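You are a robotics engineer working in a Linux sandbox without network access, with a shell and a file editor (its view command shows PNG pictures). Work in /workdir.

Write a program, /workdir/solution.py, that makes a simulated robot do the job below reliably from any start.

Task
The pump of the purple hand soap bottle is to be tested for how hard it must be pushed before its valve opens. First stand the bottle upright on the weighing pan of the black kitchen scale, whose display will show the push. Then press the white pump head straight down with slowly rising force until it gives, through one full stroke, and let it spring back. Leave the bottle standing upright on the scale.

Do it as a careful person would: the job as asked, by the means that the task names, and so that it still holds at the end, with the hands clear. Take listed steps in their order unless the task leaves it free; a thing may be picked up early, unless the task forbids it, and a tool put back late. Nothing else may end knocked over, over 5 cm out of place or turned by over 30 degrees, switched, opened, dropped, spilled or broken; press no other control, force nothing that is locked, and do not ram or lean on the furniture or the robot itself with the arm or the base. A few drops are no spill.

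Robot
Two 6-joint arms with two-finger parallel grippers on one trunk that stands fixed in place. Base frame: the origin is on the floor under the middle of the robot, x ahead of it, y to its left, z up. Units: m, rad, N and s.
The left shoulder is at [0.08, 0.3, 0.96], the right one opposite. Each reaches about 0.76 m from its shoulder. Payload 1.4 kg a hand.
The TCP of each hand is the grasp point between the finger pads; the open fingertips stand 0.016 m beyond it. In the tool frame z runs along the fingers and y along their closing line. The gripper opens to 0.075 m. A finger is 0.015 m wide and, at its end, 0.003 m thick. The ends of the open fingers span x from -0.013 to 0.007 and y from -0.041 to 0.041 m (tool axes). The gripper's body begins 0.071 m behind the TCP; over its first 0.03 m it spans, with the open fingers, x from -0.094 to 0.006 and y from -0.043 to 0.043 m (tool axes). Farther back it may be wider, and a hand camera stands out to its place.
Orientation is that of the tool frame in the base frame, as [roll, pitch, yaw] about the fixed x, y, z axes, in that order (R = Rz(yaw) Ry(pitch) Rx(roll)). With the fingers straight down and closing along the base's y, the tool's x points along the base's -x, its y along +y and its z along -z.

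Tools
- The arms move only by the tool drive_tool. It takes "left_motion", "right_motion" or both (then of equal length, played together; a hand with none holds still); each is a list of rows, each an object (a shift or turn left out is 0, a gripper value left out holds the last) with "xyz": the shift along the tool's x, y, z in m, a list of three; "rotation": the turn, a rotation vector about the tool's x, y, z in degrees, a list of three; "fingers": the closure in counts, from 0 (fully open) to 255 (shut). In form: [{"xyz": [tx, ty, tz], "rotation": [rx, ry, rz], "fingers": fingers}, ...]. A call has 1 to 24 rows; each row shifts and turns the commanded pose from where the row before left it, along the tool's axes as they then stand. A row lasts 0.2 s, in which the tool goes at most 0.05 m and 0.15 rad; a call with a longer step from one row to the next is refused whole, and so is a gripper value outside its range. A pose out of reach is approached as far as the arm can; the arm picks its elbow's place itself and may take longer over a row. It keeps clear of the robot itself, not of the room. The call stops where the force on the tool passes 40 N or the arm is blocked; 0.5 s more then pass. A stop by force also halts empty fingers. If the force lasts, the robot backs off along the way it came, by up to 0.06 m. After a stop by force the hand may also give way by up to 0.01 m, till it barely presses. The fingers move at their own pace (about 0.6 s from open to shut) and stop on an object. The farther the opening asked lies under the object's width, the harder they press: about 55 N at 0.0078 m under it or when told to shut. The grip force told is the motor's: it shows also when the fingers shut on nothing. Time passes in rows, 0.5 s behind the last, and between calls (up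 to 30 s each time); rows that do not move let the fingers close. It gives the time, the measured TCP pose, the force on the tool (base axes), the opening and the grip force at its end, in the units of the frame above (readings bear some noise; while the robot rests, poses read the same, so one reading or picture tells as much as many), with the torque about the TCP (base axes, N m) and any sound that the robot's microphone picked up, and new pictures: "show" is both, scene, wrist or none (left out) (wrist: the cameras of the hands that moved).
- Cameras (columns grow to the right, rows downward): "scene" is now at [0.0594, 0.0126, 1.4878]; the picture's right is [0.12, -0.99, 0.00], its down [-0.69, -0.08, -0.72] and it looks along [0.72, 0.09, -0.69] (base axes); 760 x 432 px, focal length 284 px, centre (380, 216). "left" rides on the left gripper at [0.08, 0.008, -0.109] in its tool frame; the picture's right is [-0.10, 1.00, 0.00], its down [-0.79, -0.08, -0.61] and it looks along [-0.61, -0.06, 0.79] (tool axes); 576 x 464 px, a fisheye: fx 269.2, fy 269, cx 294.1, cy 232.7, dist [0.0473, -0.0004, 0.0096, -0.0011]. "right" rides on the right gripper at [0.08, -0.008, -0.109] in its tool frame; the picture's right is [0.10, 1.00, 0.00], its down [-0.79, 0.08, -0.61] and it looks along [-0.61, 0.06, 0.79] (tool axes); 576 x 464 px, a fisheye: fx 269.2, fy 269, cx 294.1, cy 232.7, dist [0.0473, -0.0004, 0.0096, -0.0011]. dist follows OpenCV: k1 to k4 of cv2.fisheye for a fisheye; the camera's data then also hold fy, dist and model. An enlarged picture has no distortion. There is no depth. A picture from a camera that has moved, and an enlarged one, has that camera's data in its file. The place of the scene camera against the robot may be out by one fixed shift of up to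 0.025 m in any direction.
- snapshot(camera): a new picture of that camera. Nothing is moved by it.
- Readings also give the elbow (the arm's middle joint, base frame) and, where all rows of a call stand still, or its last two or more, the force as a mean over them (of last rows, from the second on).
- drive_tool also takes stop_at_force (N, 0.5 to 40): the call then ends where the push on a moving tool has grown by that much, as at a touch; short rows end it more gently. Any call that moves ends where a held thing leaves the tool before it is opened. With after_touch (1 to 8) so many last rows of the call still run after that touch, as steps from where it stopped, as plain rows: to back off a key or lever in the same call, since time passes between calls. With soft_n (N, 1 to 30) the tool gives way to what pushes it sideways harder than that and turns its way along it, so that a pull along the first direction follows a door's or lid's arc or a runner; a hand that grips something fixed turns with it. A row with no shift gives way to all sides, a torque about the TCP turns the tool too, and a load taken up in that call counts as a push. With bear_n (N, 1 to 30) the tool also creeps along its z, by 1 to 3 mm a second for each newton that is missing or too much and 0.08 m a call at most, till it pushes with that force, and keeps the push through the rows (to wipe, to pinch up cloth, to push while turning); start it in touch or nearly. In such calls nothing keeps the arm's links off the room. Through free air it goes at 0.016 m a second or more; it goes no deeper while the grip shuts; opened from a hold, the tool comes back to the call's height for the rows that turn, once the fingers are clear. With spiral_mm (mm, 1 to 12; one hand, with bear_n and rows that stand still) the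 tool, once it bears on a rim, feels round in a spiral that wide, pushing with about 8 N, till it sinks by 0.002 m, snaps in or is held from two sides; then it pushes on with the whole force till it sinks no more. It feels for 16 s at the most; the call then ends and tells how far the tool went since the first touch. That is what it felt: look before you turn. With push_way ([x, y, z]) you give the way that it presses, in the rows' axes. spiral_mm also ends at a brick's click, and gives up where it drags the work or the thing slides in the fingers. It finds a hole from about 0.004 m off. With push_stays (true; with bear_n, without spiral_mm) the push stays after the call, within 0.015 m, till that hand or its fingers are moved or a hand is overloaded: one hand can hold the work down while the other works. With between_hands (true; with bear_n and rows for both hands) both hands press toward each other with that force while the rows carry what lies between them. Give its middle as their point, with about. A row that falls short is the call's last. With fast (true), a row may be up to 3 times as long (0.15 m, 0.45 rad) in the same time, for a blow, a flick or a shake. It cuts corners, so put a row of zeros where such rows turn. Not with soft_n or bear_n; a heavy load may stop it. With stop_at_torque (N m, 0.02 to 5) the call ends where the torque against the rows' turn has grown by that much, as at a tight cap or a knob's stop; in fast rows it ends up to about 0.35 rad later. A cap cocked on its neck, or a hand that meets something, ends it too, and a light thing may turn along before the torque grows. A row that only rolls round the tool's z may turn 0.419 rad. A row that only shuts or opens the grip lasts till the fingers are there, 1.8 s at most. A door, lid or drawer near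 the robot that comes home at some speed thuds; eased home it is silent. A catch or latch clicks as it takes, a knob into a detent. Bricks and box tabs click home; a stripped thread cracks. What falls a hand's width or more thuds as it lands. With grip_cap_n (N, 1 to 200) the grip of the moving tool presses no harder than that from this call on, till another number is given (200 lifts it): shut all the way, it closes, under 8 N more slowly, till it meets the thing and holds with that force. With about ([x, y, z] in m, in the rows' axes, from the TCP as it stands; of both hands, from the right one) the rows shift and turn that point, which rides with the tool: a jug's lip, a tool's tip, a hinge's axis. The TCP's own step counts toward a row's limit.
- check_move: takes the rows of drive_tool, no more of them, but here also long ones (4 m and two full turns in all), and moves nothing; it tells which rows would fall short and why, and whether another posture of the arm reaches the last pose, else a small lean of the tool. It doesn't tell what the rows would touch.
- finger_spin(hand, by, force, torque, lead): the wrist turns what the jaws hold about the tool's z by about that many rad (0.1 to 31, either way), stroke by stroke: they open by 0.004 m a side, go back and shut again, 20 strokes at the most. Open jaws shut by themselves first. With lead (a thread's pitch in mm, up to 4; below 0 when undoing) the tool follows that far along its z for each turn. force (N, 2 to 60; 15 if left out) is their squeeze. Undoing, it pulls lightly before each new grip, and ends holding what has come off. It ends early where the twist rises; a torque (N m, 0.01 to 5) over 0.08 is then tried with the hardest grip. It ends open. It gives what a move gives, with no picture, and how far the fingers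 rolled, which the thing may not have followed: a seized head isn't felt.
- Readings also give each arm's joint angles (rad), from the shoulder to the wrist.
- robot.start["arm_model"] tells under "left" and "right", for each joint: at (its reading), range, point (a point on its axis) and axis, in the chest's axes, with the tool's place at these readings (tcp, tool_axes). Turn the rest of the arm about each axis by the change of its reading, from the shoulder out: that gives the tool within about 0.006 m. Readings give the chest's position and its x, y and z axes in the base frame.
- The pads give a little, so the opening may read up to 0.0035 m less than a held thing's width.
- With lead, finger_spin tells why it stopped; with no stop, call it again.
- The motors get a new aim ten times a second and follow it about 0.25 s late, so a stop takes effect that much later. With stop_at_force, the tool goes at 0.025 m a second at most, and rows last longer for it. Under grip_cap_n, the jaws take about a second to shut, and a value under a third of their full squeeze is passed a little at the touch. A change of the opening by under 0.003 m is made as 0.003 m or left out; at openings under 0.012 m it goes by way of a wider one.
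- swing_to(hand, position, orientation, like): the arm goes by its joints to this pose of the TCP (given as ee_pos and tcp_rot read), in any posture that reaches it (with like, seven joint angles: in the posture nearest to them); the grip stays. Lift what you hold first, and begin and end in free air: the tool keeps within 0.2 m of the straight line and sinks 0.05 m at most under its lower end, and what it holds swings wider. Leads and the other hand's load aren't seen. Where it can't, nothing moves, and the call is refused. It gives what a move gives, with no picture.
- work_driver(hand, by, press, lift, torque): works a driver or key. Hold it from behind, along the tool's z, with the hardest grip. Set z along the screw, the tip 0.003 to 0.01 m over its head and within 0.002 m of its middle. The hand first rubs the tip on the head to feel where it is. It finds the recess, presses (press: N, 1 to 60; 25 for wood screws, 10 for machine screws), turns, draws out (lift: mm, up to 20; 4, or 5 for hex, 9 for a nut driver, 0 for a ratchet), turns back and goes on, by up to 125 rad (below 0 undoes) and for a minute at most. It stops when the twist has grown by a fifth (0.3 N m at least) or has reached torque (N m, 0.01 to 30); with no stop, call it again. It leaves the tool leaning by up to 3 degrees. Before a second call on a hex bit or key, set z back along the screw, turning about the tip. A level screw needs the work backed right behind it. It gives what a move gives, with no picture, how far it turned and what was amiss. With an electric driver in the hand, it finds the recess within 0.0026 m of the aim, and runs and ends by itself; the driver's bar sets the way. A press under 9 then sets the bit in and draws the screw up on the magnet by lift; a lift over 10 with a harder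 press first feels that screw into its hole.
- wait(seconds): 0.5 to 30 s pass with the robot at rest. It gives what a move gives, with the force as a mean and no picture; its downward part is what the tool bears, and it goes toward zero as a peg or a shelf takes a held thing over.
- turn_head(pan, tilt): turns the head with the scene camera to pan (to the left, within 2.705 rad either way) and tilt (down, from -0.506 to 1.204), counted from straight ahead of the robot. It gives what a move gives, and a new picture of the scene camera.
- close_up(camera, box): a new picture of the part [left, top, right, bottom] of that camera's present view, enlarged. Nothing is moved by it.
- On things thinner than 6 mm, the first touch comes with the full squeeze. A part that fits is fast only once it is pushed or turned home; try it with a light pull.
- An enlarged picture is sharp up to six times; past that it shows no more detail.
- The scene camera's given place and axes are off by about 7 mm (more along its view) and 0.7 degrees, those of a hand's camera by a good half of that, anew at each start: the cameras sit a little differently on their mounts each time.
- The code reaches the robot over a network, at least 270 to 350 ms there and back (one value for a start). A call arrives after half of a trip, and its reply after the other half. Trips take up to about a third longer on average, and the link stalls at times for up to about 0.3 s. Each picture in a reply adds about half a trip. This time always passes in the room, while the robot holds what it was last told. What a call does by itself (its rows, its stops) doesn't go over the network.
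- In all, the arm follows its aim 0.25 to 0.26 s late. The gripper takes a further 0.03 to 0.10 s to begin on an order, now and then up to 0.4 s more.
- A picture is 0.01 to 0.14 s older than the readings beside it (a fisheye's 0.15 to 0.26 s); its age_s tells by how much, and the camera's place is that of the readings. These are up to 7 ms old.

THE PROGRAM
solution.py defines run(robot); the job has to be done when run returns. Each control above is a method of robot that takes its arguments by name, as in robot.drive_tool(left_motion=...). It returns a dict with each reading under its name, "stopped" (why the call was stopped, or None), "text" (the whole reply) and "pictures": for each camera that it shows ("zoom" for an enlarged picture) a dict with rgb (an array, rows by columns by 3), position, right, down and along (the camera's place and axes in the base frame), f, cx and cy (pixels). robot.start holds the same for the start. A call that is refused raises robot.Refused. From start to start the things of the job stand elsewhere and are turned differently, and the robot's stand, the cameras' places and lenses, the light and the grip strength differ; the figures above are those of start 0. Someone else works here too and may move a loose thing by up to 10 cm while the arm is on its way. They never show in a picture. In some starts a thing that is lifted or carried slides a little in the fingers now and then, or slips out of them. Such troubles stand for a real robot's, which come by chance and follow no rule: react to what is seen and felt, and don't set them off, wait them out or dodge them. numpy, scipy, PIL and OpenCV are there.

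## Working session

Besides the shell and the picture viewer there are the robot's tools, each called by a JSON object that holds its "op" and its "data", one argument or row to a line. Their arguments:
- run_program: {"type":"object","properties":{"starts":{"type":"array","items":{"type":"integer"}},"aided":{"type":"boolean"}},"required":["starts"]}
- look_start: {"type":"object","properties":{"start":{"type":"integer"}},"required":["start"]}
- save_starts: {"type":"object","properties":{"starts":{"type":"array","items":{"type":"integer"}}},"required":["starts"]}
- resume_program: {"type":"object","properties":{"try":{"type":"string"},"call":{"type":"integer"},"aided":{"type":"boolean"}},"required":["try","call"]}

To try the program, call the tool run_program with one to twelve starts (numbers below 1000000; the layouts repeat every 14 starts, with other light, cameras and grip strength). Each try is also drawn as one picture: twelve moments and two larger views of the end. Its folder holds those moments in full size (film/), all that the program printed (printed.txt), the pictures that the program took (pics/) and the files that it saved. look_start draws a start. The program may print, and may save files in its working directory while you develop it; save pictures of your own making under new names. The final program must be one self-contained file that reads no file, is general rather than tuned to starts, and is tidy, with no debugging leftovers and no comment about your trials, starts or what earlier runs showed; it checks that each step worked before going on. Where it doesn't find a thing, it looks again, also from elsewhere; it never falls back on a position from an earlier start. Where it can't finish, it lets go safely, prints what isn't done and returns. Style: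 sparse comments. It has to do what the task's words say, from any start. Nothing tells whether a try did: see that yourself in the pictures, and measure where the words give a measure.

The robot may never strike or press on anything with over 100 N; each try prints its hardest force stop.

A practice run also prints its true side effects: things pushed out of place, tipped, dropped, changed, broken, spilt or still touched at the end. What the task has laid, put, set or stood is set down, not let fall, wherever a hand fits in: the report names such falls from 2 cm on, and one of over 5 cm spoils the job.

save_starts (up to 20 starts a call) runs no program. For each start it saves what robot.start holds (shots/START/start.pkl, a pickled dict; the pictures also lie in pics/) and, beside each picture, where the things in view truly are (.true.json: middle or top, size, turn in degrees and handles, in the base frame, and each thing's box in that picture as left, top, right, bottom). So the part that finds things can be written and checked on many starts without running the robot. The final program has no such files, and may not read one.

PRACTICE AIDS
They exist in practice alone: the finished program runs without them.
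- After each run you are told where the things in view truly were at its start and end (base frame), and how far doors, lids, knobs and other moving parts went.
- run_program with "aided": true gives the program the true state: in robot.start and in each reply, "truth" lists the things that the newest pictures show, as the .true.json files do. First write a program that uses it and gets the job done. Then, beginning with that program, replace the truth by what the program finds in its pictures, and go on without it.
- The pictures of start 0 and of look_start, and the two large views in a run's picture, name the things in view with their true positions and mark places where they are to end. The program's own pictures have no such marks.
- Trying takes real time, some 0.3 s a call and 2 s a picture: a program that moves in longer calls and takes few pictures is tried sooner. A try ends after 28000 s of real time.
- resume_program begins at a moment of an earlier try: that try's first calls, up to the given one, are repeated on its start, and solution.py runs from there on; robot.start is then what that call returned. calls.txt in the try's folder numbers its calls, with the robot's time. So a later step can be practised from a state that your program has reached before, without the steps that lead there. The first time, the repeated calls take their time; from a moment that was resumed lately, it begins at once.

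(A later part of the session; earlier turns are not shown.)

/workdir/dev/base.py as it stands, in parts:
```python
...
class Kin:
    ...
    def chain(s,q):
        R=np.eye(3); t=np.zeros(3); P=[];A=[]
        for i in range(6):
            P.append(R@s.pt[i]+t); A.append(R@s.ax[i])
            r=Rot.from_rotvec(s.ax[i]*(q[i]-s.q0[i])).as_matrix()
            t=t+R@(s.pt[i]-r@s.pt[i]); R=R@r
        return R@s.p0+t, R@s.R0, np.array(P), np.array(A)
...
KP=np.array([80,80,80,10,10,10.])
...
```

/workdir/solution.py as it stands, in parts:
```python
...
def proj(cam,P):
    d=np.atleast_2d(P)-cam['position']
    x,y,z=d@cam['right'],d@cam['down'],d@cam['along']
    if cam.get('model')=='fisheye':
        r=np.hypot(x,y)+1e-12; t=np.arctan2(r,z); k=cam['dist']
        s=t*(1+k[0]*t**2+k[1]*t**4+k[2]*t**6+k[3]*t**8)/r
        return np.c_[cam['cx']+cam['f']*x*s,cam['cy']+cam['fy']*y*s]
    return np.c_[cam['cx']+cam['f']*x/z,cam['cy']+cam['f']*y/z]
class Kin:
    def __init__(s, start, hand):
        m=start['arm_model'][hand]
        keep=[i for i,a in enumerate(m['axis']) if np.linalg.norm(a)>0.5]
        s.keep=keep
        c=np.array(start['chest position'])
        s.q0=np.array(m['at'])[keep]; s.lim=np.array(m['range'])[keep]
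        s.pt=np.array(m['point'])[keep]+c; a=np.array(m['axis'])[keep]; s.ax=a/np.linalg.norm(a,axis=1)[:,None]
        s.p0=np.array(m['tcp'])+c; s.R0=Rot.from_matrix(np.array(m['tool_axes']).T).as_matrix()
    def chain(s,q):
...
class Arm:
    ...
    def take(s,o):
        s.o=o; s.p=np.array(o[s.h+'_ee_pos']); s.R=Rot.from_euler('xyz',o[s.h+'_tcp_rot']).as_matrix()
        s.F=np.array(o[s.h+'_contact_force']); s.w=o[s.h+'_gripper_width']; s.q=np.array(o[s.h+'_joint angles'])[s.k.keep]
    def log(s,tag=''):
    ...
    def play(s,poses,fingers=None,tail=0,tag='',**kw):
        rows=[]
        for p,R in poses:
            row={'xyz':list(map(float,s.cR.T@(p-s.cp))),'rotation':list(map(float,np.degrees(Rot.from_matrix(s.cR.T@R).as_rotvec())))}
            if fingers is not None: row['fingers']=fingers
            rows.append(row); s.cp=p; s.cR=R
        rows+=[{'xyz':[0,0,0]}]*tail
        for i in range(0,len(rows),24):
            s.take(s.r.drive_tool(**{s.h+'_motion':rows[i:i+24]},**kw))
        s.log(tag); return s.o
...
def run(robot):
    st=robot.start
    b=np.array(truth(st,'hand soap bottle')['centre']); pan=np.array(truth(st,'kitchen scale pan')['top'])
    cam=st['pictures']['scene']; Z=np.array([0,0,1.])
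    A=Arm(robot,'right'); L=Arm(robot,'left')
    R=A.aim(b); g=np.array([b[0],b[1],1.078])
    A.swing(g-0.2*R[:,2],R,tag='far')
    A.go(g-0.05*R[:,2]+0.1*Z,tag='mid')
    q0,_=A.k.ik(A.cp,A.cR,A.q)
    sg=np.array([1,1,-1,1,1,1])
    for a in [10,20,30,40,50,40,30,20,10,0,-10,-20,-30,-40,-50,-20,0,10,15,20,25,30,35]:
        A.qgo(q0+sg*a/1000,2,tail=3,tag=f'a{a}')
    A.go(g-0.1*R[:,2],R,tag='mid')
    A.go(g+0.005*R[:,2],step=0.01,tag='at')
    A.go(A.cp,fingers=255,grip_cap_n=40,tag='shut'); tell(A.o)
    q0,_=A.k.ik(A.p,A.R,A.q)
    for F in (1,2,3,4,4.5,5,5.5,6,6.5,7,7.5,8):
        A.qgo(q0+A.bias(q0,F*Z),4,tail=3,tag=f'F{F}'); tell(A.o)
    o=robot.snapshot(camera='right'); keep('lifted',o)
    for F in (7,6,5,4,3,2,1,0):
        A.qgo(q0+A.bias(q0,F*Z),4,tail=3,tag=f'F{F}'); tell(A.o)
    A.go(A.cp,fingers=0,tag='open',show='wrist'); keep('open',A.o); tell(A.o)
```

{"op": "run_program", "data": {
  "starts": [0],
  "aided": true
}}

```text
start 0: the program ran to its end; ended at 103 s after 50 calls; force stops 0; side effects: none; picture: runs/004_start0/film.png
truly, at the start (base frame, m): hand soap bottle middle [0.6, -0.145, 0.997], turned -90.0 degrees; kitchen scale pan top [0.618, 0.075, 0.932], turned -90.0 degrees; soap pump middle [0.603, -0.153, 1.121], slid to -0.0 (shut 0.0, open 0.013); disposal switch middle [0.318, -0.32, 0.78], turned to -6.0 degrees (shut -6.0, open 6.0); kitchen scale tare button middle [0.514, 0.02, 0.933], slid to -0.0 (shut 0.0, open 0.002); kitchen scale middle [0.6, 0.075, 0.923], turned -90.0 degrees; spray button middle [0.664, -0.533, 1.156], slid to -0.0 (shut 0.0, open 0.003)
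truly, at the end (base frame, m): hand soap bottle middle [0.598, -0.145, 0.997], turned -89.0 degrees; kitchen scale pan top [0.618, 0.075, 0.932], turned -90.0 degrees; soap pump middle [0.601, -0.152, 1.121], slid to -0.0 (shut 0.0, open 0.013); soap pump collar middle [0.598, -0.145, 1.009], turned -88.0 degrees; kitchen scale tare button middle [0.514, 0.02, 0.933], slid to -0.0 (shut 0.0, open 0.002); kitchen scale middle [0.6, 0.075, 0.923], turned -90.0 degrees; spray button middle [0.664, -0.533, 1.156], slid to -0.0 (shut 0.0, open 0.003); spray head middle [0.683, -0.544, 1.15], slid to -0.0 (shut 0.0, open 0.07); paper towel middle [1.038, -0.206, 1.071], its own corners [[1.1, -0.209, 0.939], [0.965, -0.187, 0.933], [1.055, -0.291, 1.163], [1.098, -0.208, 1.214]], 20% lying open; disposal switch middle [0.318, -0.32, 0.78], turned to -6.0 degrees (shut -6.0, open 6.0)
truly, parts that move: soap pump slides from 0 (shut) to 13 (open) mm: -0 at the start, -0 to -0 on the way, -0 at the end; disposal switch turns from -6 (shut) to 6 (open) degrees: -6 at the start, -6 to -6 on the way, -6 at the end; kitchen scale tare button slides from 0 (shut) to 2 (open) mm: -0 at the start, -0 to -0 on the way, -0 at the end; spray button slides from 0 (shut) to 3 (open) mm: -0 at the start, -0 to -0 on the way, -0 at the end; spray head slides from 0 (shut) to 70 (open) mm: -0 at the start, -0 to -0 on the way, -0 at the end
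F=[ 1.8  1.1 -6.1] w=0.0338 g=36.3  
     TRUE ([0.606, -0.143, 1.013], -90.0, 3) ([[0.598, -0.145, 1.144]], -0.0) -90.0
F8      t=83.0 p=[ 0.6033 -0.1444  1.1036] e=[  4.9   0.6 -75. ] rot=[-3.4 11.7 -0.3] dq=[ -0.  43.  43. 127.   4.  -1.] F=[ 1.9  0.7 -6.8] w=0.0338 g=36.0  
     TRUE ([0.607, -0.143, 1.018], -89.0, 4) ([[0.598, -0.145, 1.15]], -0.0) -89.0
F7      t=85.7 p=[ 0.6031 -0.1442  1.1024] e=[  3.    0.3 -63.8] rot=[-2.9 10.  -0.3] dq=[  1.  36.  37. 108.   5.  -2.] F=[ 1.8 -0.1 -6.3] w=0.0336 g=35.9  
     TRUE ([0.607, -0.143, 1.018], -89.0, 4) ([[0.598, -0.145, 1.149]], -0.0) -89.0
F6      t=88.0 p=[ 0.6029 -0.1442  1.0979] e=[  1.5  -0.1 -55.9] rot=[-2.6  8.9 -0.1] dq=[ -1.  31.  31. 100.   1.  -2.] F=[-0.4  0.4 -5.4] w=0.0336 g=35.5  
     TRUE ([0.605, -0.143, 1.014], -88.0, 3) ([[0.598, -0.144, 1.145]], -0.0) -88.0
F5      t=90.2 p=[ 0.6021 -0.1439  1.0915] e=[ -0.3  -0.  -49.8] rot=[-2.4  8.2 -0.1] dq=[  1.  25.  25. 100.   2.  -1.] F=[-0.4 -0.4 -4.6] w=0.0336 g=36.0  
     TRUE ([0.602, -0.143, 1.007], -88.0, 2) ([[0.598, -0.144, 1.139]], -0.0) -88.0
F4      t=92.4 p=[ 0.6014 -0.1445  1.0842] e=[ -1.6  -0.8 -44.7] rot=[-2.3  7.7 -0. ] dq=[ -1.  20.  20. 100.  -1.  -1.] F=[ 1.3 -0.4 -2.6] w=0.0336 g=35.9  
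     TRUE ([0.599, -0.144, 1.0], -88.0, 0) ([[0.598, -0.144, 1.132]], -0.0) -88.0
F3      t=94.7 p=[ 0.6004 -0.1441  1.0807] e=[ -2.9  -0.5 -35.7] rot=[-1.9  6.1 -0.1] dq=[ 1. 13. 20. 78.  2. -2.] F=[ 0.8 -0.3 -2. ] w=0.0336 g=34.9  
     TRUE ([0.598, -0.145, 0.997], -88.0, 0) ([[0.598, -0.145, 1.128]], -0.0) -88.0
F2      t=97.0 p=[ 0.6005 -0.145   1.0799] e=[ -2.7  -1.4 -24.1] rot=[-1.3  4.2 -0.1] dq=[-1.  7. 16. 53.  1. -1.] F=[ 0.2 -0.8  0.6] w=0.0336 g=35.4  
     TRUE ([0.598, -0.145, 0.997], -88.0, 0) ([[0.598, -0.145, 1.128]], -0.0) -88.0
F1      t=99.2 p=[ 0.6003 -0.1445  1.0795] e=[ -2.4  -0.7 -12.1] rot=[-0.7  2.2  0. ] dq=[-0. -0. 10. 30. -0. -1.] F=[-0.5 -0.9 -0.5] w=0.0336 g=35.6  
     TRUE ([0.598, -0.145, 0.997], -88.0, 0) ([[0.598, -0.145, 1.128]], -0.0) -88.0
F0      t=101.4 p=[ 0.6003 -0.1444  1.0791] e=[-1.6 -0.4 -0.2] rot=[-0.1  0.3  0.1] dq=[-0. -6.  4.  8. -1. -0.] F=[-1.4 -0.3 -0.4] w=0.0336 g=34.9  
     TRUE ([0.598, -0.145, 0.997], -89.0, 0) ([[0.598, -0.145, 1.128]], -0.0) -89.0
open    t=103.1 p=[ 0.6002 -0.1442  1.0791] e=[-1.7 -0.2 -0.2] rot=[-0.1  0.3  0.1] dq=[ 0. -7.  4.  8. -1. -0.] F=[0.  0.1 0.9] w=0.0749 g=0.0  
     TRUE ([0.598, -0.145, 0.997], -89.0, 0) ([[0.598, -0.145, 1.128]], -0.0) -88.0
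```

```bash
cd /workdir; d=$(ls -d runs/* | tail -1); echo $d; head -58 $d/printed.txt | cut -c1-170
```

```text
runs/004_start0
far     t=3.9 p=[ 0.4097 -0.2022  1.078 ] e=[ 1.9 -2.   0. ] rot=[-0.6  0.2 -0.4] dq=[-4.  7. -9.  8.  3. -9.] F=[ 3.6 -1.2 -1.9] w=0.0749 g=0.0  
mid     t=6.7 p=[ 0.5501 -0.1623  1.1789] e=[-1.8 -3.5  0.9] rot=[-0.1 -0.4 -0. ] dq=[ -8. -11.  13.  -7.  -7.  -4.] F=[-5.2 -2.2 -2.9] w=0.0749 g=0.0  
a10     t=8.6 p=[ 0.5518 -0.1577  1.177 ] e=[-1.1 -3.3  1.4] rot=[-0.2 -0.4 -0.1] dq=[-7. -9.  8. -5. -5. -5.] F=[-4.2 -1.8 -2.4] w=0.0749 g=0.0  
a20     t=10.4 p=[ 0.5537 -0.153   1.1742] e=[-0.2 -3.   1. ] rot=[-0.4 -0.3  0.1] dq=[-8. -4.  3. -1. -9. -8.] F=[-2.8 -1.6 -1.4] w=0.0749 g=0.0  
a30     t=12.3 p=[ 0.5537 -0.148   1.1715] e=[-1.1 -2.4  0.8] rot=[-0.3 -0.4  0.2] dq=[-6. -8. 10. -9. -9. -7.] F=[-2.8 -1.8 -2. ] w=0.0749 g=0.0  
a40     t=14.1 p=[ 0.5541 -0.1435  1.1692] e=[-1.4 -2.3  0.9] rot=[-0.2 -0.3  0.2] dq=[ -6.  -9.   9.  -5. -10.  -6.] F=[-3.7 -1.8 -2.9] w=0.0749 g=0.2  
a50     t=15.9 p=[ 0.5549 -0.1386  1.1658] e=[-1.4 -1.9 -0. ] rot=[-0.5 -0.2 -0.1] dq=[-1. -7.  8. -1.  1. -9.] F=[-3.  -2.7 -1.3] w=0.0749 g=0.0  
a40     t=17.8 p=[ 0.5556 -0.14    1.1666] e=[ 0.1  1.2 -1.7] rot=[-0.1  0.3 -0.4] dq=[ 6.  3. -2.  5. 13.  1.] F=[-0.3  0.2  0.5] w=0.0749 g=0.1  
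a30     t=19.6 p=[ 0.5564 -0.1424  1.1674] e=[ 1.6  3.2 -3.3] rot=[-0.1  0.6  0.1] dq=[ 6. 12. -9.  7.  4.  2.] F=[3.7 1.8 1.7] w=0.0749 g=0.1  
a20     t=21.4 p=[ 0.5559 -0.1478  1.1694] e=[ 2.   2.2 -3.8] rot=[ 0.1  1.  -0.1] dq=[  4.  13. -13.  16.   5.   6.] F=[4.1 2.  2.9] w=0.0749 g=0.0  
a10     t=23.2 p=[ 0.5552 -0.1512  1.1716] e=[ 2.3  3.2 -4. ] rot=[ 0.1  0.8 -0.1] dq=[  7.  14. -11.  10.   8.   6.] F=[4.1 1.4 2.2] w=0.0749 g=0.1  
a0      t=25.1 p=[ 0.5546 -0.1559  1.1753] e=[ 2.7  2.9 -2.7] rot=[ 0.3  0.6 -0.2] dq=[  7.  14. -12.   7.  10.   8.] F=[2.4 1.  1.6] w=0.0749 g=0.0  
a-10    t=26.9 p=[ 0.5532 -0.1612  1.177 ] e=[ 2.3  1.9 -3.4] rot=[ 0.3  1.  -0.2] dq=[  4.  13. -13.  15.   8.  10.] F=[3.5 2.5 2.2] w=0.0749 g=0.1  
a-20    t=28.8 p=[ 0.552  -0.165   1.1789] e=[ 2.3  2.4 -3.9] rot=[ 0.4  0.8 -0.3] dq=[ 7. 13. -8.  8. 12. 10.] F=[2.3 1.9 1.1] w=0.0749 g=0.1  
a-30    t=30.6 p=[ 0.5509 -0.17    1.1815] e=[ 2.4  1.7 -3.6] rot=[0.2 0.6 0.2] dq=[ 1. 12. -7.  4. -3.  6.] F=[4.8 2.  1.6] w=0.0749 g=0.0  
a-40    t=32.5 p=[ 0.5497 -0.1732  1.1837] e=[ 2.5  2.8 -3.7] rot=[0.3 0.9 0.2] dq=[  4.  13. -11.  10.   1.   9.] F=[3.4 1.8 1.7] w=0.0749 g=0.1  
a-50    t=34.3 p=[ 0.5478 -0.1775  1.1861] e=[ 1.9  2.7 -3.6] rot=[0.1 0.9 0. ] dq=[  6.  11. -10.  14.   5.   6.] F=[3.5 2.6 2. ] w=0.0749 g=0.0  
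a-20    t=36.1 p=[ 0.5478 -0.1692  1.1835] e=[-1.9 -1.8  0.7] rot=[-0.2 -0.3  0.1] dq=[-4. -9. 11. -6. -6. -5.] F=[-3.2 -1.5 -1.4] w=0.0749 g=0.0  
a0      t=37.9 p=[ 0.5505 -0.1605  1.1771] e=[-1.4 -1.7 -0.9] rot=[-0.3 -0.5  0.1] dq=[ -4.  -8.  19. -18.  -6.  -8.] F=[-3.2 -2.3 -1.7] w=0.0749 g=0.1  
a10     t=39.8 p=[ 0.5522 -0.1564  1.1762] e=[-0.7 -2.   0.6] rot=[-0.4 -0.4  0.3] dq=[ -6.  -6.   8.  -8. -12.  -9.] F=[-3.8 -1.6 -2.4] w=0.0749 g=0.0  
a15     t=41.6 p=[ 0.5526 -0.1542  1.1748] e=[-0.8 -2.   0.4] rot=[-0.2 -0.4 -0.2] dq=[ -2.  -6.  10. -11.   1.  -6.] F=[-3.5 -1.  -3. ] w=0.0749 g=0.0  
a20     t=43.4 p=[ 0.553  -0.1518  1.1744] e=[-0.9 -1.8  1.2] rot=[-0.2 -0.7 -0.1] dq=[ -2.  -7.  12. -15.   1.  -8.] F=[-3.5 -1.4 -2.5] w=0.0749 g=0.2  
a25     t=45.3 p=[ 0.5534 -0.1491  1.1728] e=[-0.9 -1.3  0.8] rot=[-0.  -0.6 -0.2] dq=[ -1.  -7.  13. -17.   3.  -3.] F=[-4.6 -1.8 -2.9] w=0.0749 g=0.0  
a30     t=47.1 p=[ 0.5537 -0.1478  1.1729] e=[-1.1 -2.2  2.2] rot=[-0.  -0.3 -0.1] dq=[-4. -7.  4. -2. -3. -2.] F=[-1.8 -1.4 -1.8] w=0.0749 g=0.1  
a35     t=48.9 p=[ 0.5535 -0.145   1.1718] e=[-1.7 -1.6  2.3] rot=[-0.3 -0.6 -0.1] dq=[-1. -9.  8. -7.  1. -7.] F=[-2.8 -1.3 -1.6] w=0.0749 g=0.1  
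mid     t=50.9 p=[ 0.5066 -0.1692  1.0758] e=[ 2.7  3.4 -2.2] rot=[0.3 0.7 0.1] dq=[  6.  15. -15.  11.   5.   9.] F=[6.2 2.8 0.7] w=0.0749 g=0.1  
at      t=54.0 p=[ 0.6015 -0.1429  1.0802] e=[-3.3  0.7  2.2] rot=[ 0.5 -0.4  0.1] dq=[  3. -12.  16. -13.   1.   7.] F=[-8.  -1.1 -1.8] w=0.0749 g=0.1  
shut    t=56.2 p=[ 0.6019 -0.144   1.0793] e=[-2.9 -0.4  1.3] rot=[ 0.5 -0.2 -0.1] dq=[  1. -11.  14.  -8.   3.   7.] F=[-4.4  0.  -1.2] w=0.0338 g=35.6  
     TRUE ([0.6, -0.144, 0.997], -90.0, 0) ([[0.6, -0.143, 1.129]], -0.0) -90.0
F1      t=58.5 p=[ 0.6017 -0.1436  1.0799] e=[ -1.    0.2 -11.7] rot=[-0.5  2.  -0.1] dq=[ 2.  6.  5. 25.  4.  2.] F=[1.5 0.4 0. ] w=0.0338 g=35.6  
     TRUE ([0.6, -0.144, 0.997], -90.0, 0) ([[0.6, -0.144, 1.129]], -0.0) -90.0
F2      t=60.7 p=[ 0.602  -0.1447  1.0804] e=[ -1.2  -1.1 -23.6] rot=[-1.1  4.  -0.2] dq=[-0. 12. 11. 49.  4.  1.] F=[ 1.5  0.4 -1.4] w=0.0338 g=36.2  
     TRUE ([0.6, -0.145, 0.997], -90.0, 0) ([[0.6, -0.144, 1.129]], -0.0) -90.0
F3      t=62.9 p=[ 0.6019 -0.1441  1.0808] e=[ -1.4  -0.5 -35.6] rot=[-1.6  5.9 -0.2] dq=[ 1. 19. 17. 71.  4.  2.] F=[ 2.8  1.4 -1.2] w=0.0338 g=35.5  
     TRUE ([0.6, -0.145, 0.997], -90.0, 0) ([[0.6, -0.144, 1.128]], -0.0) -90.0
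F4      t=65.1 p=[ 0.6021 -0.1445  1.0813] e=[ -0.9  -0.8 -47.6] rot=[-2.2  7.9 -0.1] dq=[-1. 25. 22. 95. -0.  1.] F=[ 1.7  0.  -2.4] w=0.0338 g=36.1  
     TRUE ([0.6, -0.145, 0.997], -90.0, 0) ([[0.6, -0.144, 1.128]], -0.0) -90.0
F4.5    t=67.4 p=[ 0.6021 -0.1446  1.0813] e=[ -0.6  -0.8 -53.8] rot=[-2.4  8.9 -0.2] dq=[ -0.  29.  26. 105.   4.   2.] F=[ 0.   0.1 -2.3] w=0.0338 g=36.0  
     TRUE ([0.6, -0.145, 0.997], -90.0, 0) ([[0.6, -0.145, 1.128]], -0.0) -90.0
F5      t=69.6 p=[ 0.602  -0.1444  1.0818] e=[ -0.4  -0.5 -59.5] rot=[-2.7  9.7 -0.2] dq=[  0.  32.  30. 114.   4.   2.] F=[ 1.5 -0.6 -3. ] w=0.0336 g=35.3  
     TRUE ([0.6, -0.145, 0.997], -90.0, 0) ([[0.6, -0.145, 1.129]], -0.0) -90.0
F5.5    t=71.9 p=[ 0.602  -0.1441  1.0837] e=[  0.1  -0.1 -63.8] rot=[-2.9 10.4 -0.1] dq=[  0.  34.  32. 122.   2.   1.] F=[ 2.1  0.6 -2.9] w=0.0336 g=35.5  
     TRUE ([0.601, -0.144, 0.999], -90.0, 0) ([[0.6, -0.145, 1.13]], -0.0) -90.0
F6      t=74.1 p=[ 0.6025 -0.144   1.0861] e=[  1.1   0.1 -67.7] rot=[-3.  10.9 -0.1] dq=[  0.  38.  34. 125.   2.   2.] F=[ 0.4 -0.2 -5.2] w=0.0336 g=35.7  
     TRUE ([0.602, -0.144, 1.001], -90.0, 1) ([[0.6, -0.145, 1.133]], -0.0) -90.0
F6.5    t=76.3 p=[ 0.6031 -0.1443  1.0888] e=[  2.3   0.  -71.2] rot=[-3.3 11.3 -0.1] dq=[ -1.  42.  37. 127.   1.  -1.] F=[-1.3  0.7 -6.6] w=0.0336 g=35.9  
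     TRUE ([0.603, -0.144, 1.004], -90.0, 2) ([[0.599, -0.145, 1.135]], -0.0) -90.0
F7      t=78.6 p=[ 0.6033 -0.1443  1.0948] e=[  3.2   0.2 -71.4] rot=[-3.2 11.1 -0.2] dq=[  0.  42.  40. 121.   4.  -1.] F=[ 2.2  0.1 -6. ] w=0.0338 g=36.5  
     TRUE ([0.605, -0.143, 1.01], -90.0, 3) ([[0.599, -0.145, 1.141]], -0.0) -90.0
F7.5    t=80.8 p=[ 0.6031 -0.1445  1.0982] e=[  3.8   0.2 -74.2] rot=[-3.4 11.5 -0.1] dq=[ -1.  42.  43. 124.   1.  -1.] F=[ 1.8  1.1 -6.1] w=0.0338 g=36.3  
     TRUE ([0.606, -0.143, 1.013], -90.0, 3) ([[0.598, -0.145, 1.144]], -0.0) -90.0
F8      t=83.0 p=[ 0.6033 -0.1444  1.1036] e=[  4.9   0.6 -75. ] rot=[-3.4 11.7 -0.3] dq=[ -0.  43.  43. 127.   4.  -1.] F=[ 1.9  0.7 -6.8] w=0.0338 g=36.0  
     TRUE ([0.607, -0.143, 1.018], -89.0, 4) ([[0.598, -0.145, 1.15]], -0.0) -89.0
F7      t=85.7 p=[ 0.6031 -0.1442  1.1024] e=[  3.    0.3 -63.8] rot=[-2.9 10.  -0.3] dq=[  1.  36.  37. 108.   5.  -2.] F=[ 1.8 -0.1 -6.3] w=0.0336 g=35.9  
     TRUE ([0.607, -0.143, 1.018], -89.0, 4) ([[0.598, -0.145, 1.149]], -0.0) -89.0
F6      t=88.0 p=[ 0.6029 -0.1442  1.0979] e=[  1.5  -0.1 -55.9] rot=[-2.6  8.9 -0.1] dq=[ -1.  31.  31. 100.   1.  -2.] F=[-0.4  0.4 -5.4] w=0.0336 g=35.5  
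     TRUE ([0.605, -0.143, 1.014], -88.0, 3) ([[0.598, -0.144, 1.145]], -0.0) -88.0
F5      t=90.2 p=[ 0.6021 -0.1439  1.0915] e=[ -0.3  -0.  -49.8] rot=[-2.4  8.2 -0.1] dq=[  1.  25.  25. 100.   2.  -1.] F=[-0.4 -0.4 -4.6] w=0.0336 g=36.0  
```

```bash
cd /workdir; python3 - <<'E'
import sys; sys.path.insert(0,'dev')
from base import *
S=pickle.load(open('runs/004_start0/saved.pkl','rb'))
st=pickle.load(open('shots/0/start.pkl','rb')); k=Kin(st,'right')
for l in S['log']:
    p,R,P,A=k.chain(l['q'])
    J=np.vstack([np.cross(A,p-P).T,A.T]); tau=J.T@np.r_[l['F'],l['T']]
    print(f"{l['tag']:5s}",((l['q']-l['qc'])*1000).round(),'fk err',((p-l['p'])*1000).round(1),np.degrees(Rot.from_matrix(R@l['R'].T).as_rotvec()).round(1),'tau/K',(tau/KP*1000).round())
E
```

```text
far   [-5.  7. -8.  7.  2. -9.] fk err [ 0.1 -0.2  0.1] [ 0.  -0.1 -0. ] tau/K [-10.  13.   7.  32.  35. -13.]
mid   [ -7. -11.  12.  -7.  -5.  -5.] fk err [ 0.1 -0.3  0.2] [-0.  -0.  -0.1] tau/K [-4.  1. 20. 84.  5. -9.]
a10   [-8. -9.  8. -5. -7. -5.] fk err [ 0.  -0.6  0.2] [ 0. -0. -0.] tau/K [-3.  2. 17. 72.  3. -8.]
a20   [-6. -5.  3. -1. -8. -8.] fk err [-0.3  0.3  0.1] [ 0. -0. -0.] tau/K [-4. -0. 10. 45. 10. -7.]
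a30   [-5. -8.  9. -9. -9. -7.] fk err [-0.1  0.3  0.9] [ 0.  -0.1  0. ] tau/K [-6.  3. 13. 55. 14. -8.]
a40   [-5. -9.  9. -5. -9. -7.] fk err [-0.1  0.1  0.3] [-0.1 -0.1 -0. ] tau/K [-3.  6. 20. 83.  6. -8.]
a50   [ -1.  -7.   8.  -3.   4. -10.] fk err [ 0.2 -0.5  0.2] [-0.  -0.1 -0.2] tau/K [-10.  -2.  10.  44.  26. -14.]
a40   [ 6.  3. -2.  4. 12.  2.] fk err [ 0.1 -0.1  0.1] [ 0.1 -0.  -0. ] tau/K [  1.  -4.  -3. -11.  -1.   2.]
a30   [  7.  13. -10.   7.   5.   3.] fk err [0.2 0.2 0. ] [ 0.  0. -0.] tau/K [  4.   1. -12. -54. -12.   6.]
a20   [  5.  13. -13.  15.   4.   6.] fk err [-0.1  0.4  0. ] [-0.  -0.   0.1] tau/K [  4.  -5. -20. -85.  -9.   9.]
a10   [  8.  14. -11.   9.   9.   6.] fk err [-0.1  0.2  0.2] [ 0. -0. -0.] tau/K [  0.  -2. -16. -70.   2.   9.]
a0    [  7.  15. -14.   9.   9.   9.] fk err [ 0.   0.2 -0. ] [0.  0.1 0. ] tau/K [  1.  -3. -11. -47.  -2.   5.]
a-10  [  5.  15. -15.  15.   8.  10.] fk err [ 0.4  0.3 -0.3] [ 0.  0. -0.] tau/K [  9.  -2. -15. -64. -20.   7.]
a-20  [ 6. 13. -8.  8. 11. 10.] fk err [ 0.1 -0.3 -0.6] [-0.   0.1 -0. ] tau/K [  7.   2.  -7. -31. -12.  11.]
a-30  [ 2. 12. -7.  4. -2.  6.] fk err [-0.1  0.3  0.2] [-0. -0. -0.] tau/K [  4.   5. -12. -53. -10.   7.]
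a-40  [  5.  13. -10.   9.   3.   9.] fk err [-0.1  0.   0.1] [ 0.  -0.  -0.1] tau/K [  5.   1. -12. -50.  -7.  10.]
a-50  [  7.  11. -10.  14.   4.   6.] fk err [-0.3  0.6 -0.2] [-0.   0.   0.1] tau/K [ 10.  -0. -14. -58. -26.  12.]
a-20  [-4. -8. 10. -8. -6. -6.] fk err [ 0.5 -0.2  0.1] [-0.  -0.1 -0. ] tau/K [-4. -2. 10. 41.  7. -3.]
a0    [ -3.  -7.  18. -17.  -7.  -7.] fk err [ 0.1  0.4 -0.5] [0.  0.1 0.1] tau/K [-8. -0. 12. 53. 19. -9.]
a10   [ -5.  -5.   8.  -8.  -8. -10.] fk err [ 0.2 -0.2 -0.2] [-0.1  0.  -0.2] tau/K [-3.  3. 16. 70.  8. -5.]
a15   [ -3.  -5.  10. -11.   1.  -6.] fk err [ 0.4 -0.5 -0.3] [-0.   0.  -0.1] tau/K [ 1.  9. 20. 87. -5. -1.]
a20   [ -1.  -7.  11. -15.   1.  -8.] fk err [-0.1  0.1  0.3] [-0.  -0.1 -0. ] tau/K [-2.  5. 17. 74.  2. -8.]
a25   [ -0.  -6.  13. -18.   1.  -4.] fk err [ 0.   0.4 -0. ] [-0.  -0.   0.1] tau/K [-2.  4. 20. 85.  3. -7.]
a30   [-4. -6.  4. -4. -2. -2.] fk err [ 0.4 -0.2 -0.3] [ 0.  -0.  -0.1] tau/K [ -5.   5.  12.  50.   9. -10.]
a35   [-2. -9.  9. -9.  0. -7.] fk err [ 0.3 -0.5 -0.2] [ 0. -0. -0.] tau/K [-2.  2. 12. 52.  1. -7.]
mid   [  7.  15. -16.  10.   5.   9.] fk err [-0.   0.1  0.6] [ 0.  -0.1 -0. ] tau/K [  5.   7. -15. -36. -14.   8.]
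at    [  2. -11.  17. -14.   0.   9.] fk err [ 0.1 -0.3 -1. ] [ 0.1  0.1 -0. ] tau/K [  8.  -1.  23.  69. -18.   6.]
shut  [  2. -11.  13.  -7.   5.   7.] fk err [ 0.2 -0.1  0.1] [-0.   0.  -0.1] tau/K [  8.   0.  12.  32. -18.   9.]
F1    [ 3.  7.  5. 26.  5.  2.] fk err [ 0.1  0.4 -0.8] [-0.   0.1 -0. ] tau/K [ 0.  3. -2. -4. -4.  6.]
F2    [-1. 12. 11. 49.  3.  2.] fk err [ 0.1 -0.4  0.1] [ 0.  0. -0.] tau/K [-0. 12.  5. 25.  1.  8.]
F3    [ 1. 19. 17. 71.  3.  2.] fk err [-0.   0.1  0.1] [-0.  -0.   0.1] tau/K [  4.  14.   3.  26. -13.   5.]
F4    [ 1. 26. 23. 95.  3.  2.] fk err [-0.2  0.5 -0.4] [ 0.   0.1 -0.1] tau/K [-4. 19. 11. 50. 11.  3.]
F4.5  [ -1.  29.  26. 105.   3.   2.] fk err [ 0.2 -0.5  0.1] [ 0. -0. -0.] tau/K [ 1. 15. 13. 53. -5.  1.]
F5    [  1.  32.  29. 115.   3.   2.] fk err [0.  0.4 0.1] [0.  0.  0.1] tau/K [-7. 23. 16. 73. 18. -2.]
F5.5  [  1.  36.  32. 120.   5.   2.] fk err [ 0.4 -0.1 -0.1] [ 0.1 -0.  -0.1] tau/K [-0. 24. 14. 67.  1.  2.]
F6    [  1.  37.  35. 124.   5.   2.] fk err [-0.  -0.2  0.5] [ 0.  -0.1 -0.1] tau/K [ -2.  37.  31. 130.   7.  -4.]
F6.5  [  1.  41.  38. 127.   5.  -0.] fk err [-0.3  0.1 -0. ] [ 0.   0.  -0.1] tau/K [  7.  44.  42. 173. -17.   3.]
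F7    [  1.  42.  39. 118.   5.  -0.] fk err [-0.   0.2  0.6] [ 0.1 -0.1  0. ] tau/K [ -4.  46.  34. 149.   9.  -5.]
F7.5  [  1.  44.  42. 124.   5.  -0.] fk err [ 0.3  0.5 -0.5] [ 0.   0.1 -0.1] tau/K [  4.  46.  34. 149. -10.   5.]
F8    [ -1.  44.  43. 126.   5.  -0.] fk err [ 0.3 -0.7 -0.4] [ 0.1 -0.  -0.1] tau/K [  1.  51.  39. 167.   0.   1.]
F7    [  1.  37.  37. 106.   5.  -2.] fk err [ 0.1  0.  -0.4] [-0. -0.  0.] tau/K [ -5.  46.  35. 150.  13.  -4.]
F6    [-1. 30. 32. 99. -0. -2.] fk err [-0.1 -0.4  0. ] [-0. -0.  0.] tau/K [  4.  36.  32. 127. -10.   5.]
F5    [ 1. 23. 26. 98.  1. -0.] fk err [-0.2  0.1  0.8] [ 0.1 -0.1  0.1] tau/K [ -2.  30.  27. 106.   2.  -3.]
F4    [-1. 21. 22. 98. -0. -0.] fk err [ 0.1 -0.4 -0.8] [ 0.   0.  -0.1] tau/K [-6. 18. 12. 47. 16. -6.]
F3    [ 1. 14. 21. 76.  1. -2.] fk err [ 0.1 -0.1 -0.2] [-0.  -0.   0.1] tau/K [-3. 16. 12. 59.  4.  2.]
F2    [-1.  7. 15. 54.  1. -0.] fk err [ 0.2 -0.3  0.2] [ 0.  0. -0.] tau/K [-6. -2. -2.  2. 15. -5.]
F1    [ 1.  0.  9. 30.  1. -0.] fk err [0.1 0.3 0.6] [ 0.  -0.1 -0. ] tau/K [-5.  2.  4. 12. 14. -5.]
F0    [ 1. -7.  3.  8. -0. -0.] fk err [0.  0.3 0.5] [ 0. -0. -0.] tau/K [ 0. -0.  4.  8.  1. -1.]
open  [ 1. -7.  5.  8. -0. -0.] fk err [-0.2  0.1 -0.5] [-0.   0.1 -0. ] tau/K [  1.  -6.  -5. -20.  -2.   2.]
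```

```bash
cd /workdir; mkdir -p dev/parts; cat > dev/parts/a_head.py <<'E'
"""Stand the soap bottle on the kitchen scale, then press its pump through one slow stroke."""
import cv2
import numpy as np
from scipy.optimize import minimize
from scipy.spatial.transform import Rotation

UP = np.array([0.0, 0.0, 1.0])


class Trouble(Exception):
    """A step that could not be done."""


def unit(v):
    return v / np.maximum(np.linalg.norm(v, axis=-1, keepdims=True), 1e-12)


def turn(rotvec):
    return Rotation.from_rotvec(rotvec).as_matrix()


def rotvec(matrix):
    return Rotation.from_matrix(matrix).as_rotvec()


def heading(v):
    return np.arctan2(v[1], v[0])


def facing(yaw, pitch=0.0):
    """Tool axes with the fingers toward yaw, closing level, dipped by pitch."""
    z = np.array([np.cos(yaw) * np.cos(pitch), np.sin(yaw) * np.cos(pitch), -np.sin(pitch)])
    y = np.array([-np.sin(yaw), np.cos(yaw), 0.0])
    return np.c_[np.cross(y, z), y, z]


E
cat > dev/parts/c_arm.py <<'E'
class Arm:
    """One arm, commanded by its joints, which act as springs with dry friction."""

    STIFFNESS = np.array([80.0, 80.0, 80.0, 10.0, 10.0, 10.0])
    FRICTION = np.array([0.005, 0.010, 0.010, 0.007, 0.005, 0.005])

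    def __init__(self, robot, hand):
        self.robot, self.hand = robot, hand
        model = robot.start["arm_model"][hand]
        used = np.linalg.norm(model["axis"], axis=1) > 0.5
        chest = np.array(robot.start["chest position"])
        self.home = np.array(model["at"])[used]
        self.limits = np.array(model["range"])[used]
        self.points = np.array(model["point"])[used] + chest
        self.axes = unit(np.array(model["axis"])[used])
        self.home_tcp = np.array(model["tcp"]) + chest
        self.home_tool = turn(rotvec(np.array(model["tool_axes"]).T))
        self.shoulder = self.points[0]
        self.q = self.home
        self.read(robot.start)
        self.sent = self.q.copy()
        self.lift = 0.0
        self.way = np.zeros(6)
        self.lag = {1: self.FRICTION.copy(), -1: -self.FRICTION}

    def forward(self, q):
        rot, shift, points, axes = np.eye(3), np.zeros(3), [], []
        for point, axis, step in zip(self.points, self.axes, turn(self.axes * (q - self.home)[:, None])):
            points.append(rot @ point + shift)
            axes.append(rot @ axis)
            shift = shift + rot @ (point - step @ point)
            rot = rot @ step
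        tcp = rot @ self.home_tcp + shift
        return tcp, rot @ self.home_tool, np.vstack([np.cross(axes, tcp - points).T, np.transpose(axes)])

    def inverse(self, pos, rot, q, margin=0.0):
        weight = np.array([1, 1, 1, 0.3, 0.3, 0.3])
        for _ in range(60):
            tcp, tool, jac = self.forward(q)
            miss = weight * np.r_[pos - tcp, rotvec(rot @ tool.T)]
            if np.linalg.norm(miss) < 2e-5:
                break
            jac = weight[:, None] * jac
            step = jac.T @ np.linalg.solve(jac @ jac.T + 5e-5 * np.eye(6), miss)
            step *= min(1.0, 0.3 / max(np.abs(step).max(), 1e-9))
            q = np.clip(q + step, self.limits[:, 0] + margin, self.limits[:, 1] - margin)
        return q, np.linalg.norm(miss)

    def solve(self, pos, rot, q=None):
        q, miss = self.inverse(pos, rot, self.q if q is None else q, 0.01)
        if miss > 0.001:
            raise Trouble(f"the {self.hand} arm does not reach {np.round(pos, 3)}")
        return q

    def read(self, reply):
        self.reply = reply
        self.pos = np.array(reply[self.hand + "_ee_pos"])
        self.rot = Rotation.from_euler("xyz", reply[self.hand + "_tcp_rot"]).as_matrix()
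        self.width = reply[self.hand + "_gripper_width"]
        self.q = self.inverse(self.pos, self.rot, self.q)[0]

    def span(self, point):
        return np.linalg.norm((point - self.shoulder)[:2])

    def toward(self, point, pitch=0.0):
        return facing(heading(point - self.shoulder), pitch)

    def wind(self, q, lift):
        """The joints' deflection that makes the tool push upward with that force."""
        return self.forward(q)[2][2] * lift / self.STIFFNESS

    def send(self, commands, **options):
        """Plays the commanded joint angles, a row for each."""
        pos, rot, _ = self.forward(self.sent)
        rows, ends = [], []
        for goal in commands:
            begin = ends[-1] if ends else self.sent
            new_pos, new_rot, _ = self.forward(goal)
            parts = int(max(np.linalg.norm(new_pos - pos) / 0.044,
                            np.linalg.norm(rotvec(rot.T @ new_rot)) / 0.135)) + 1
            for k in range(1, parts + 1):
                ends.append(begin + (goal - begin) * k / parts)
                new_pos, new_rot, _ = self.forward(ends[-1])
                rows.append({"xyz": (rot.T @ (new_pos - pos)).tolist(),
                             "rotation": np.degrees(rotvec(rot.T @ new_rot)).tolist()})
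                pos, rot = new_pos, new_rot
        for k in range(0, len(rows), 24):
            self.read(self.robot.drive_tool(**{self.hand + "_motion": rows[k:k + 24]}, **options))
            if self.reply["stopped"] or "out of reach" in self.reply["text"]:
                self.sent, self.lift = self.q.copy(), 0.0
                raise Trouble(f"the {self.hand} arm was stopped: {self.reply['stopped'] or 'out of reach'}")
        self.sent = ends[-1]

    def follow(self, path, learn=0.5, **options):
        """Runs through these joint angles, leading each joint by its friction."""
        begin = last = self.q
        lead = self.sent - self.q - self.wind(self.q, self.lift)
        commands = []
        for q in path:
            moves = np.abs(q - last) > 0.0015
            self.way = np.where(moves, np.sign(q - last), self.way)
            last = np.where(moves, q, last)
            lead = np.where(moves, np.where(self.way > 0, self.lag[1], self.lag[-1]), lead)
            commands.append(q + self.wind(q, self.lift) + lead)
        self.send(commands, **options)
        miss = np.clip(path[-1] - self.q, -0.012, 0.012)
        for way in (1, -1):
            self.lag[way] += learn * miss * ((self.way == way) & (last != begin))

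    def shares(self, rows):
        """Eased shares of a move, one for each row."""
        t = np.arange(1, rows + 1) / rows
        return t - 0.7 * np.sin(2 * np.pi * t) / (2 * np.pi)

    def move(self, pos, rot=None, speed=0.08, **options):
        """Moves the tool along a straight line."""
        rot = self.rot if rot is None else rot
        spin = rotvec(self.rot.T @ rot)
        length = max(np.linalg.norm(pos - self.pos), 0.2 * np.linalg.norm(spin))
        path = [self.q]
        for s in self.shares(int(length / (0.2 * speed)) + 2):
            path.append(self.solve(self.pos + s * (pos - self.pos), self.rot @ turn(s * spin), path[-1]))
        self.follow(path[1:], **options)

    def swing(self, pos, rot, **options):
        """Moves the joints evenly to a pose."""
        goal = self.solve(pos, rot)
        length = max(np.linalg.norm(pos - self.pos) / 0.025, np.abs(goal - self.q).max() / 0.09)
        self.follow([self.q + s * (goal - self.q) for s in self.shares(int(length) + 2)], **options)

    def place(self, pos, rot, speed=0.08, within=0.002):
        """Moves, then trims what the friction left over."""
        self.move(pos, rot, speed)
        for _ in range(3):
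            if np.linalg.norm(pos - self.pos) < within:
                break
            self.move(pos, rot, speed, learn=0.8)

    def grip(self, fingers, **options):
        self.read(self.robot.drive_tool(**{self.hand + "_motion": [{"fingers": fingers}]}, **options))

    def bear(self, lift, rows):
        """Brings the upward push of the tool evenly to that force."""
        change = self.wind(self.q, lift - self.lift)
        self.lift = lift
        self.send([self.sent + change * k / rows for k in range(1, rows + 1)])


E
cat > dev/dbg.py <<'E'
import pickle
np.set_printoptions(precision=4,suppress=True,linewidth=200)
def proj(cam,P):
    d=np.atleast_2d(P)-cam['position']
    x,y,z=d@cam['right'],d@cam['down'],d@cam['along']
    if cam.get('model')=='fisheye':
        r=np.hypot(x,y)+1e-12; t=np.arctan2(r,z); k=cam['dist']
        s=t*(1+k[0]*t**2+k[1]*t**4+k[2]*t**6+k[3]*t**8)/r
        return np.c_[cam['cx']+cam['f']*x*s,cam['cy']+cam['fy']*y*s]
    return np.c_[cam['cx']+cam['f']*x/z,cam['cy']+cam['f']*y/z]
SAVED={}
def keep(name,o): SAVED[name]=o
def flush(): pickle.dump(SAVED,open('saved.pkl','wb'))
def zoom(robot,cam,P,half,name,camera='scene'):
    u,v=proj(cam,P)[0]; h,w=cam['rgb'].shape[:2]
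    o=robot.close_up(camera=camera,box=[int(max(u-half,0)),int(max(v-half,0)),int(min(u+half,w)),int(min(v+half,h))])
    keep(name,o); return o
def truth(o,name):
    for t in o.get('truth',[]):
        if t['name']==name: return t
def tell(o):
    b=truth(o,'hand soap bottle'); p=truth(o,'soap pump'); c=truth(o,'soap pump collar')
    print('     TRUE',b and (b['centre'],b['yaw'],b['tilt']),p and (p['handles'],p['now']),c and c['yaw'])
def say(A,tag,goal=None):
    print(f"{tag:7s} {A.hand[0]} t={A.reply['t']:.1f} p={A.pos} e={((A.pos-goal)*1000).round(1) if goal is not None else ''} pitch={-np.degrees(np.arcsin(A.rot[2,2])):.1f} dq={((A.sent-A.q-A.wind(A.q,A.lift))*1000).round()} L={A.lift:.1f} F={A.reply[A.hand+'_contact_force']} w={A.width}")
E
cat > dev/e4.py <<'E'
def park(A):
    side=np.sign(A.shoulder[1])
    if A.pos[2]<1.02:
        A.move(np.r_[A.pos[:2],1.025],speed=0.12)
    R=facing(side*0.45); A.swing(np.r_[(A.shoulder+0.27*R[:,2])[:2],1.14],R)
def run(robot):
  try:
    st=robot.start
    b=np.array(truth(st,'hand soap bottle')['centre']); pan=np.array(truth(st,'kitchen scale pan')['top'])
    keep('start',st)
    arms=[Arm(robot,'left'),Arm(robot,'right')]
    for A in arms: park(A); say(A,'park')
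    o=robot.turn_head(pan=0.0,tilt=0.8); keep('scene',o); cam=o['pictures']['scene']
    zoom(robot,cam,b+[0,0,0.03],55,'bottle'); zoom(robot,cam,pan-[0.018,0,0],70,'scale')
    for A in arms:
        R=A.toward(b); g=np.array([b[0],b[1],1.077]); wc=st['pictures'][A.hand]
        def look(name):
            o=robot.snapshot(camera=A.hand); keep(A.hand+'_'+name,o); c=o['pictures'][A.hand]
            P=g+[0,0,0.02]; d=np.linalg.norm(P-c['position'])
            zoom(robot,c,P,269*0.06/d,A.hand+'_'+name+'_z',A.hand)
        first=True
        for name,back,dz in (('s20',0.2,0),('s10',0.1,0),('s04',0.04,0),('up',0.07,0.085),('p04',0.04,0.085),('p0',0.0,0.08)):
            P=g-back*R[:,2]+dz*UP
            if A.span(P)>0.70: continue
            if first: A.swing(P,R); say(A,name,P); first=False
            A.place(P,R); say(A,name,P)
            if name=='up': A.grip(255); continue
            look(name)
        A.move(g-0.2*R[:,2]+0.08*UP,R); A.grip(0); park(A)
        print(A.lag)
  finally: flush()
E
cat dev/parts/a_head.py dev/parts/c_arm.py dev/dbg.py dev/e4.py > solution.py
```

```text
(no output)
```

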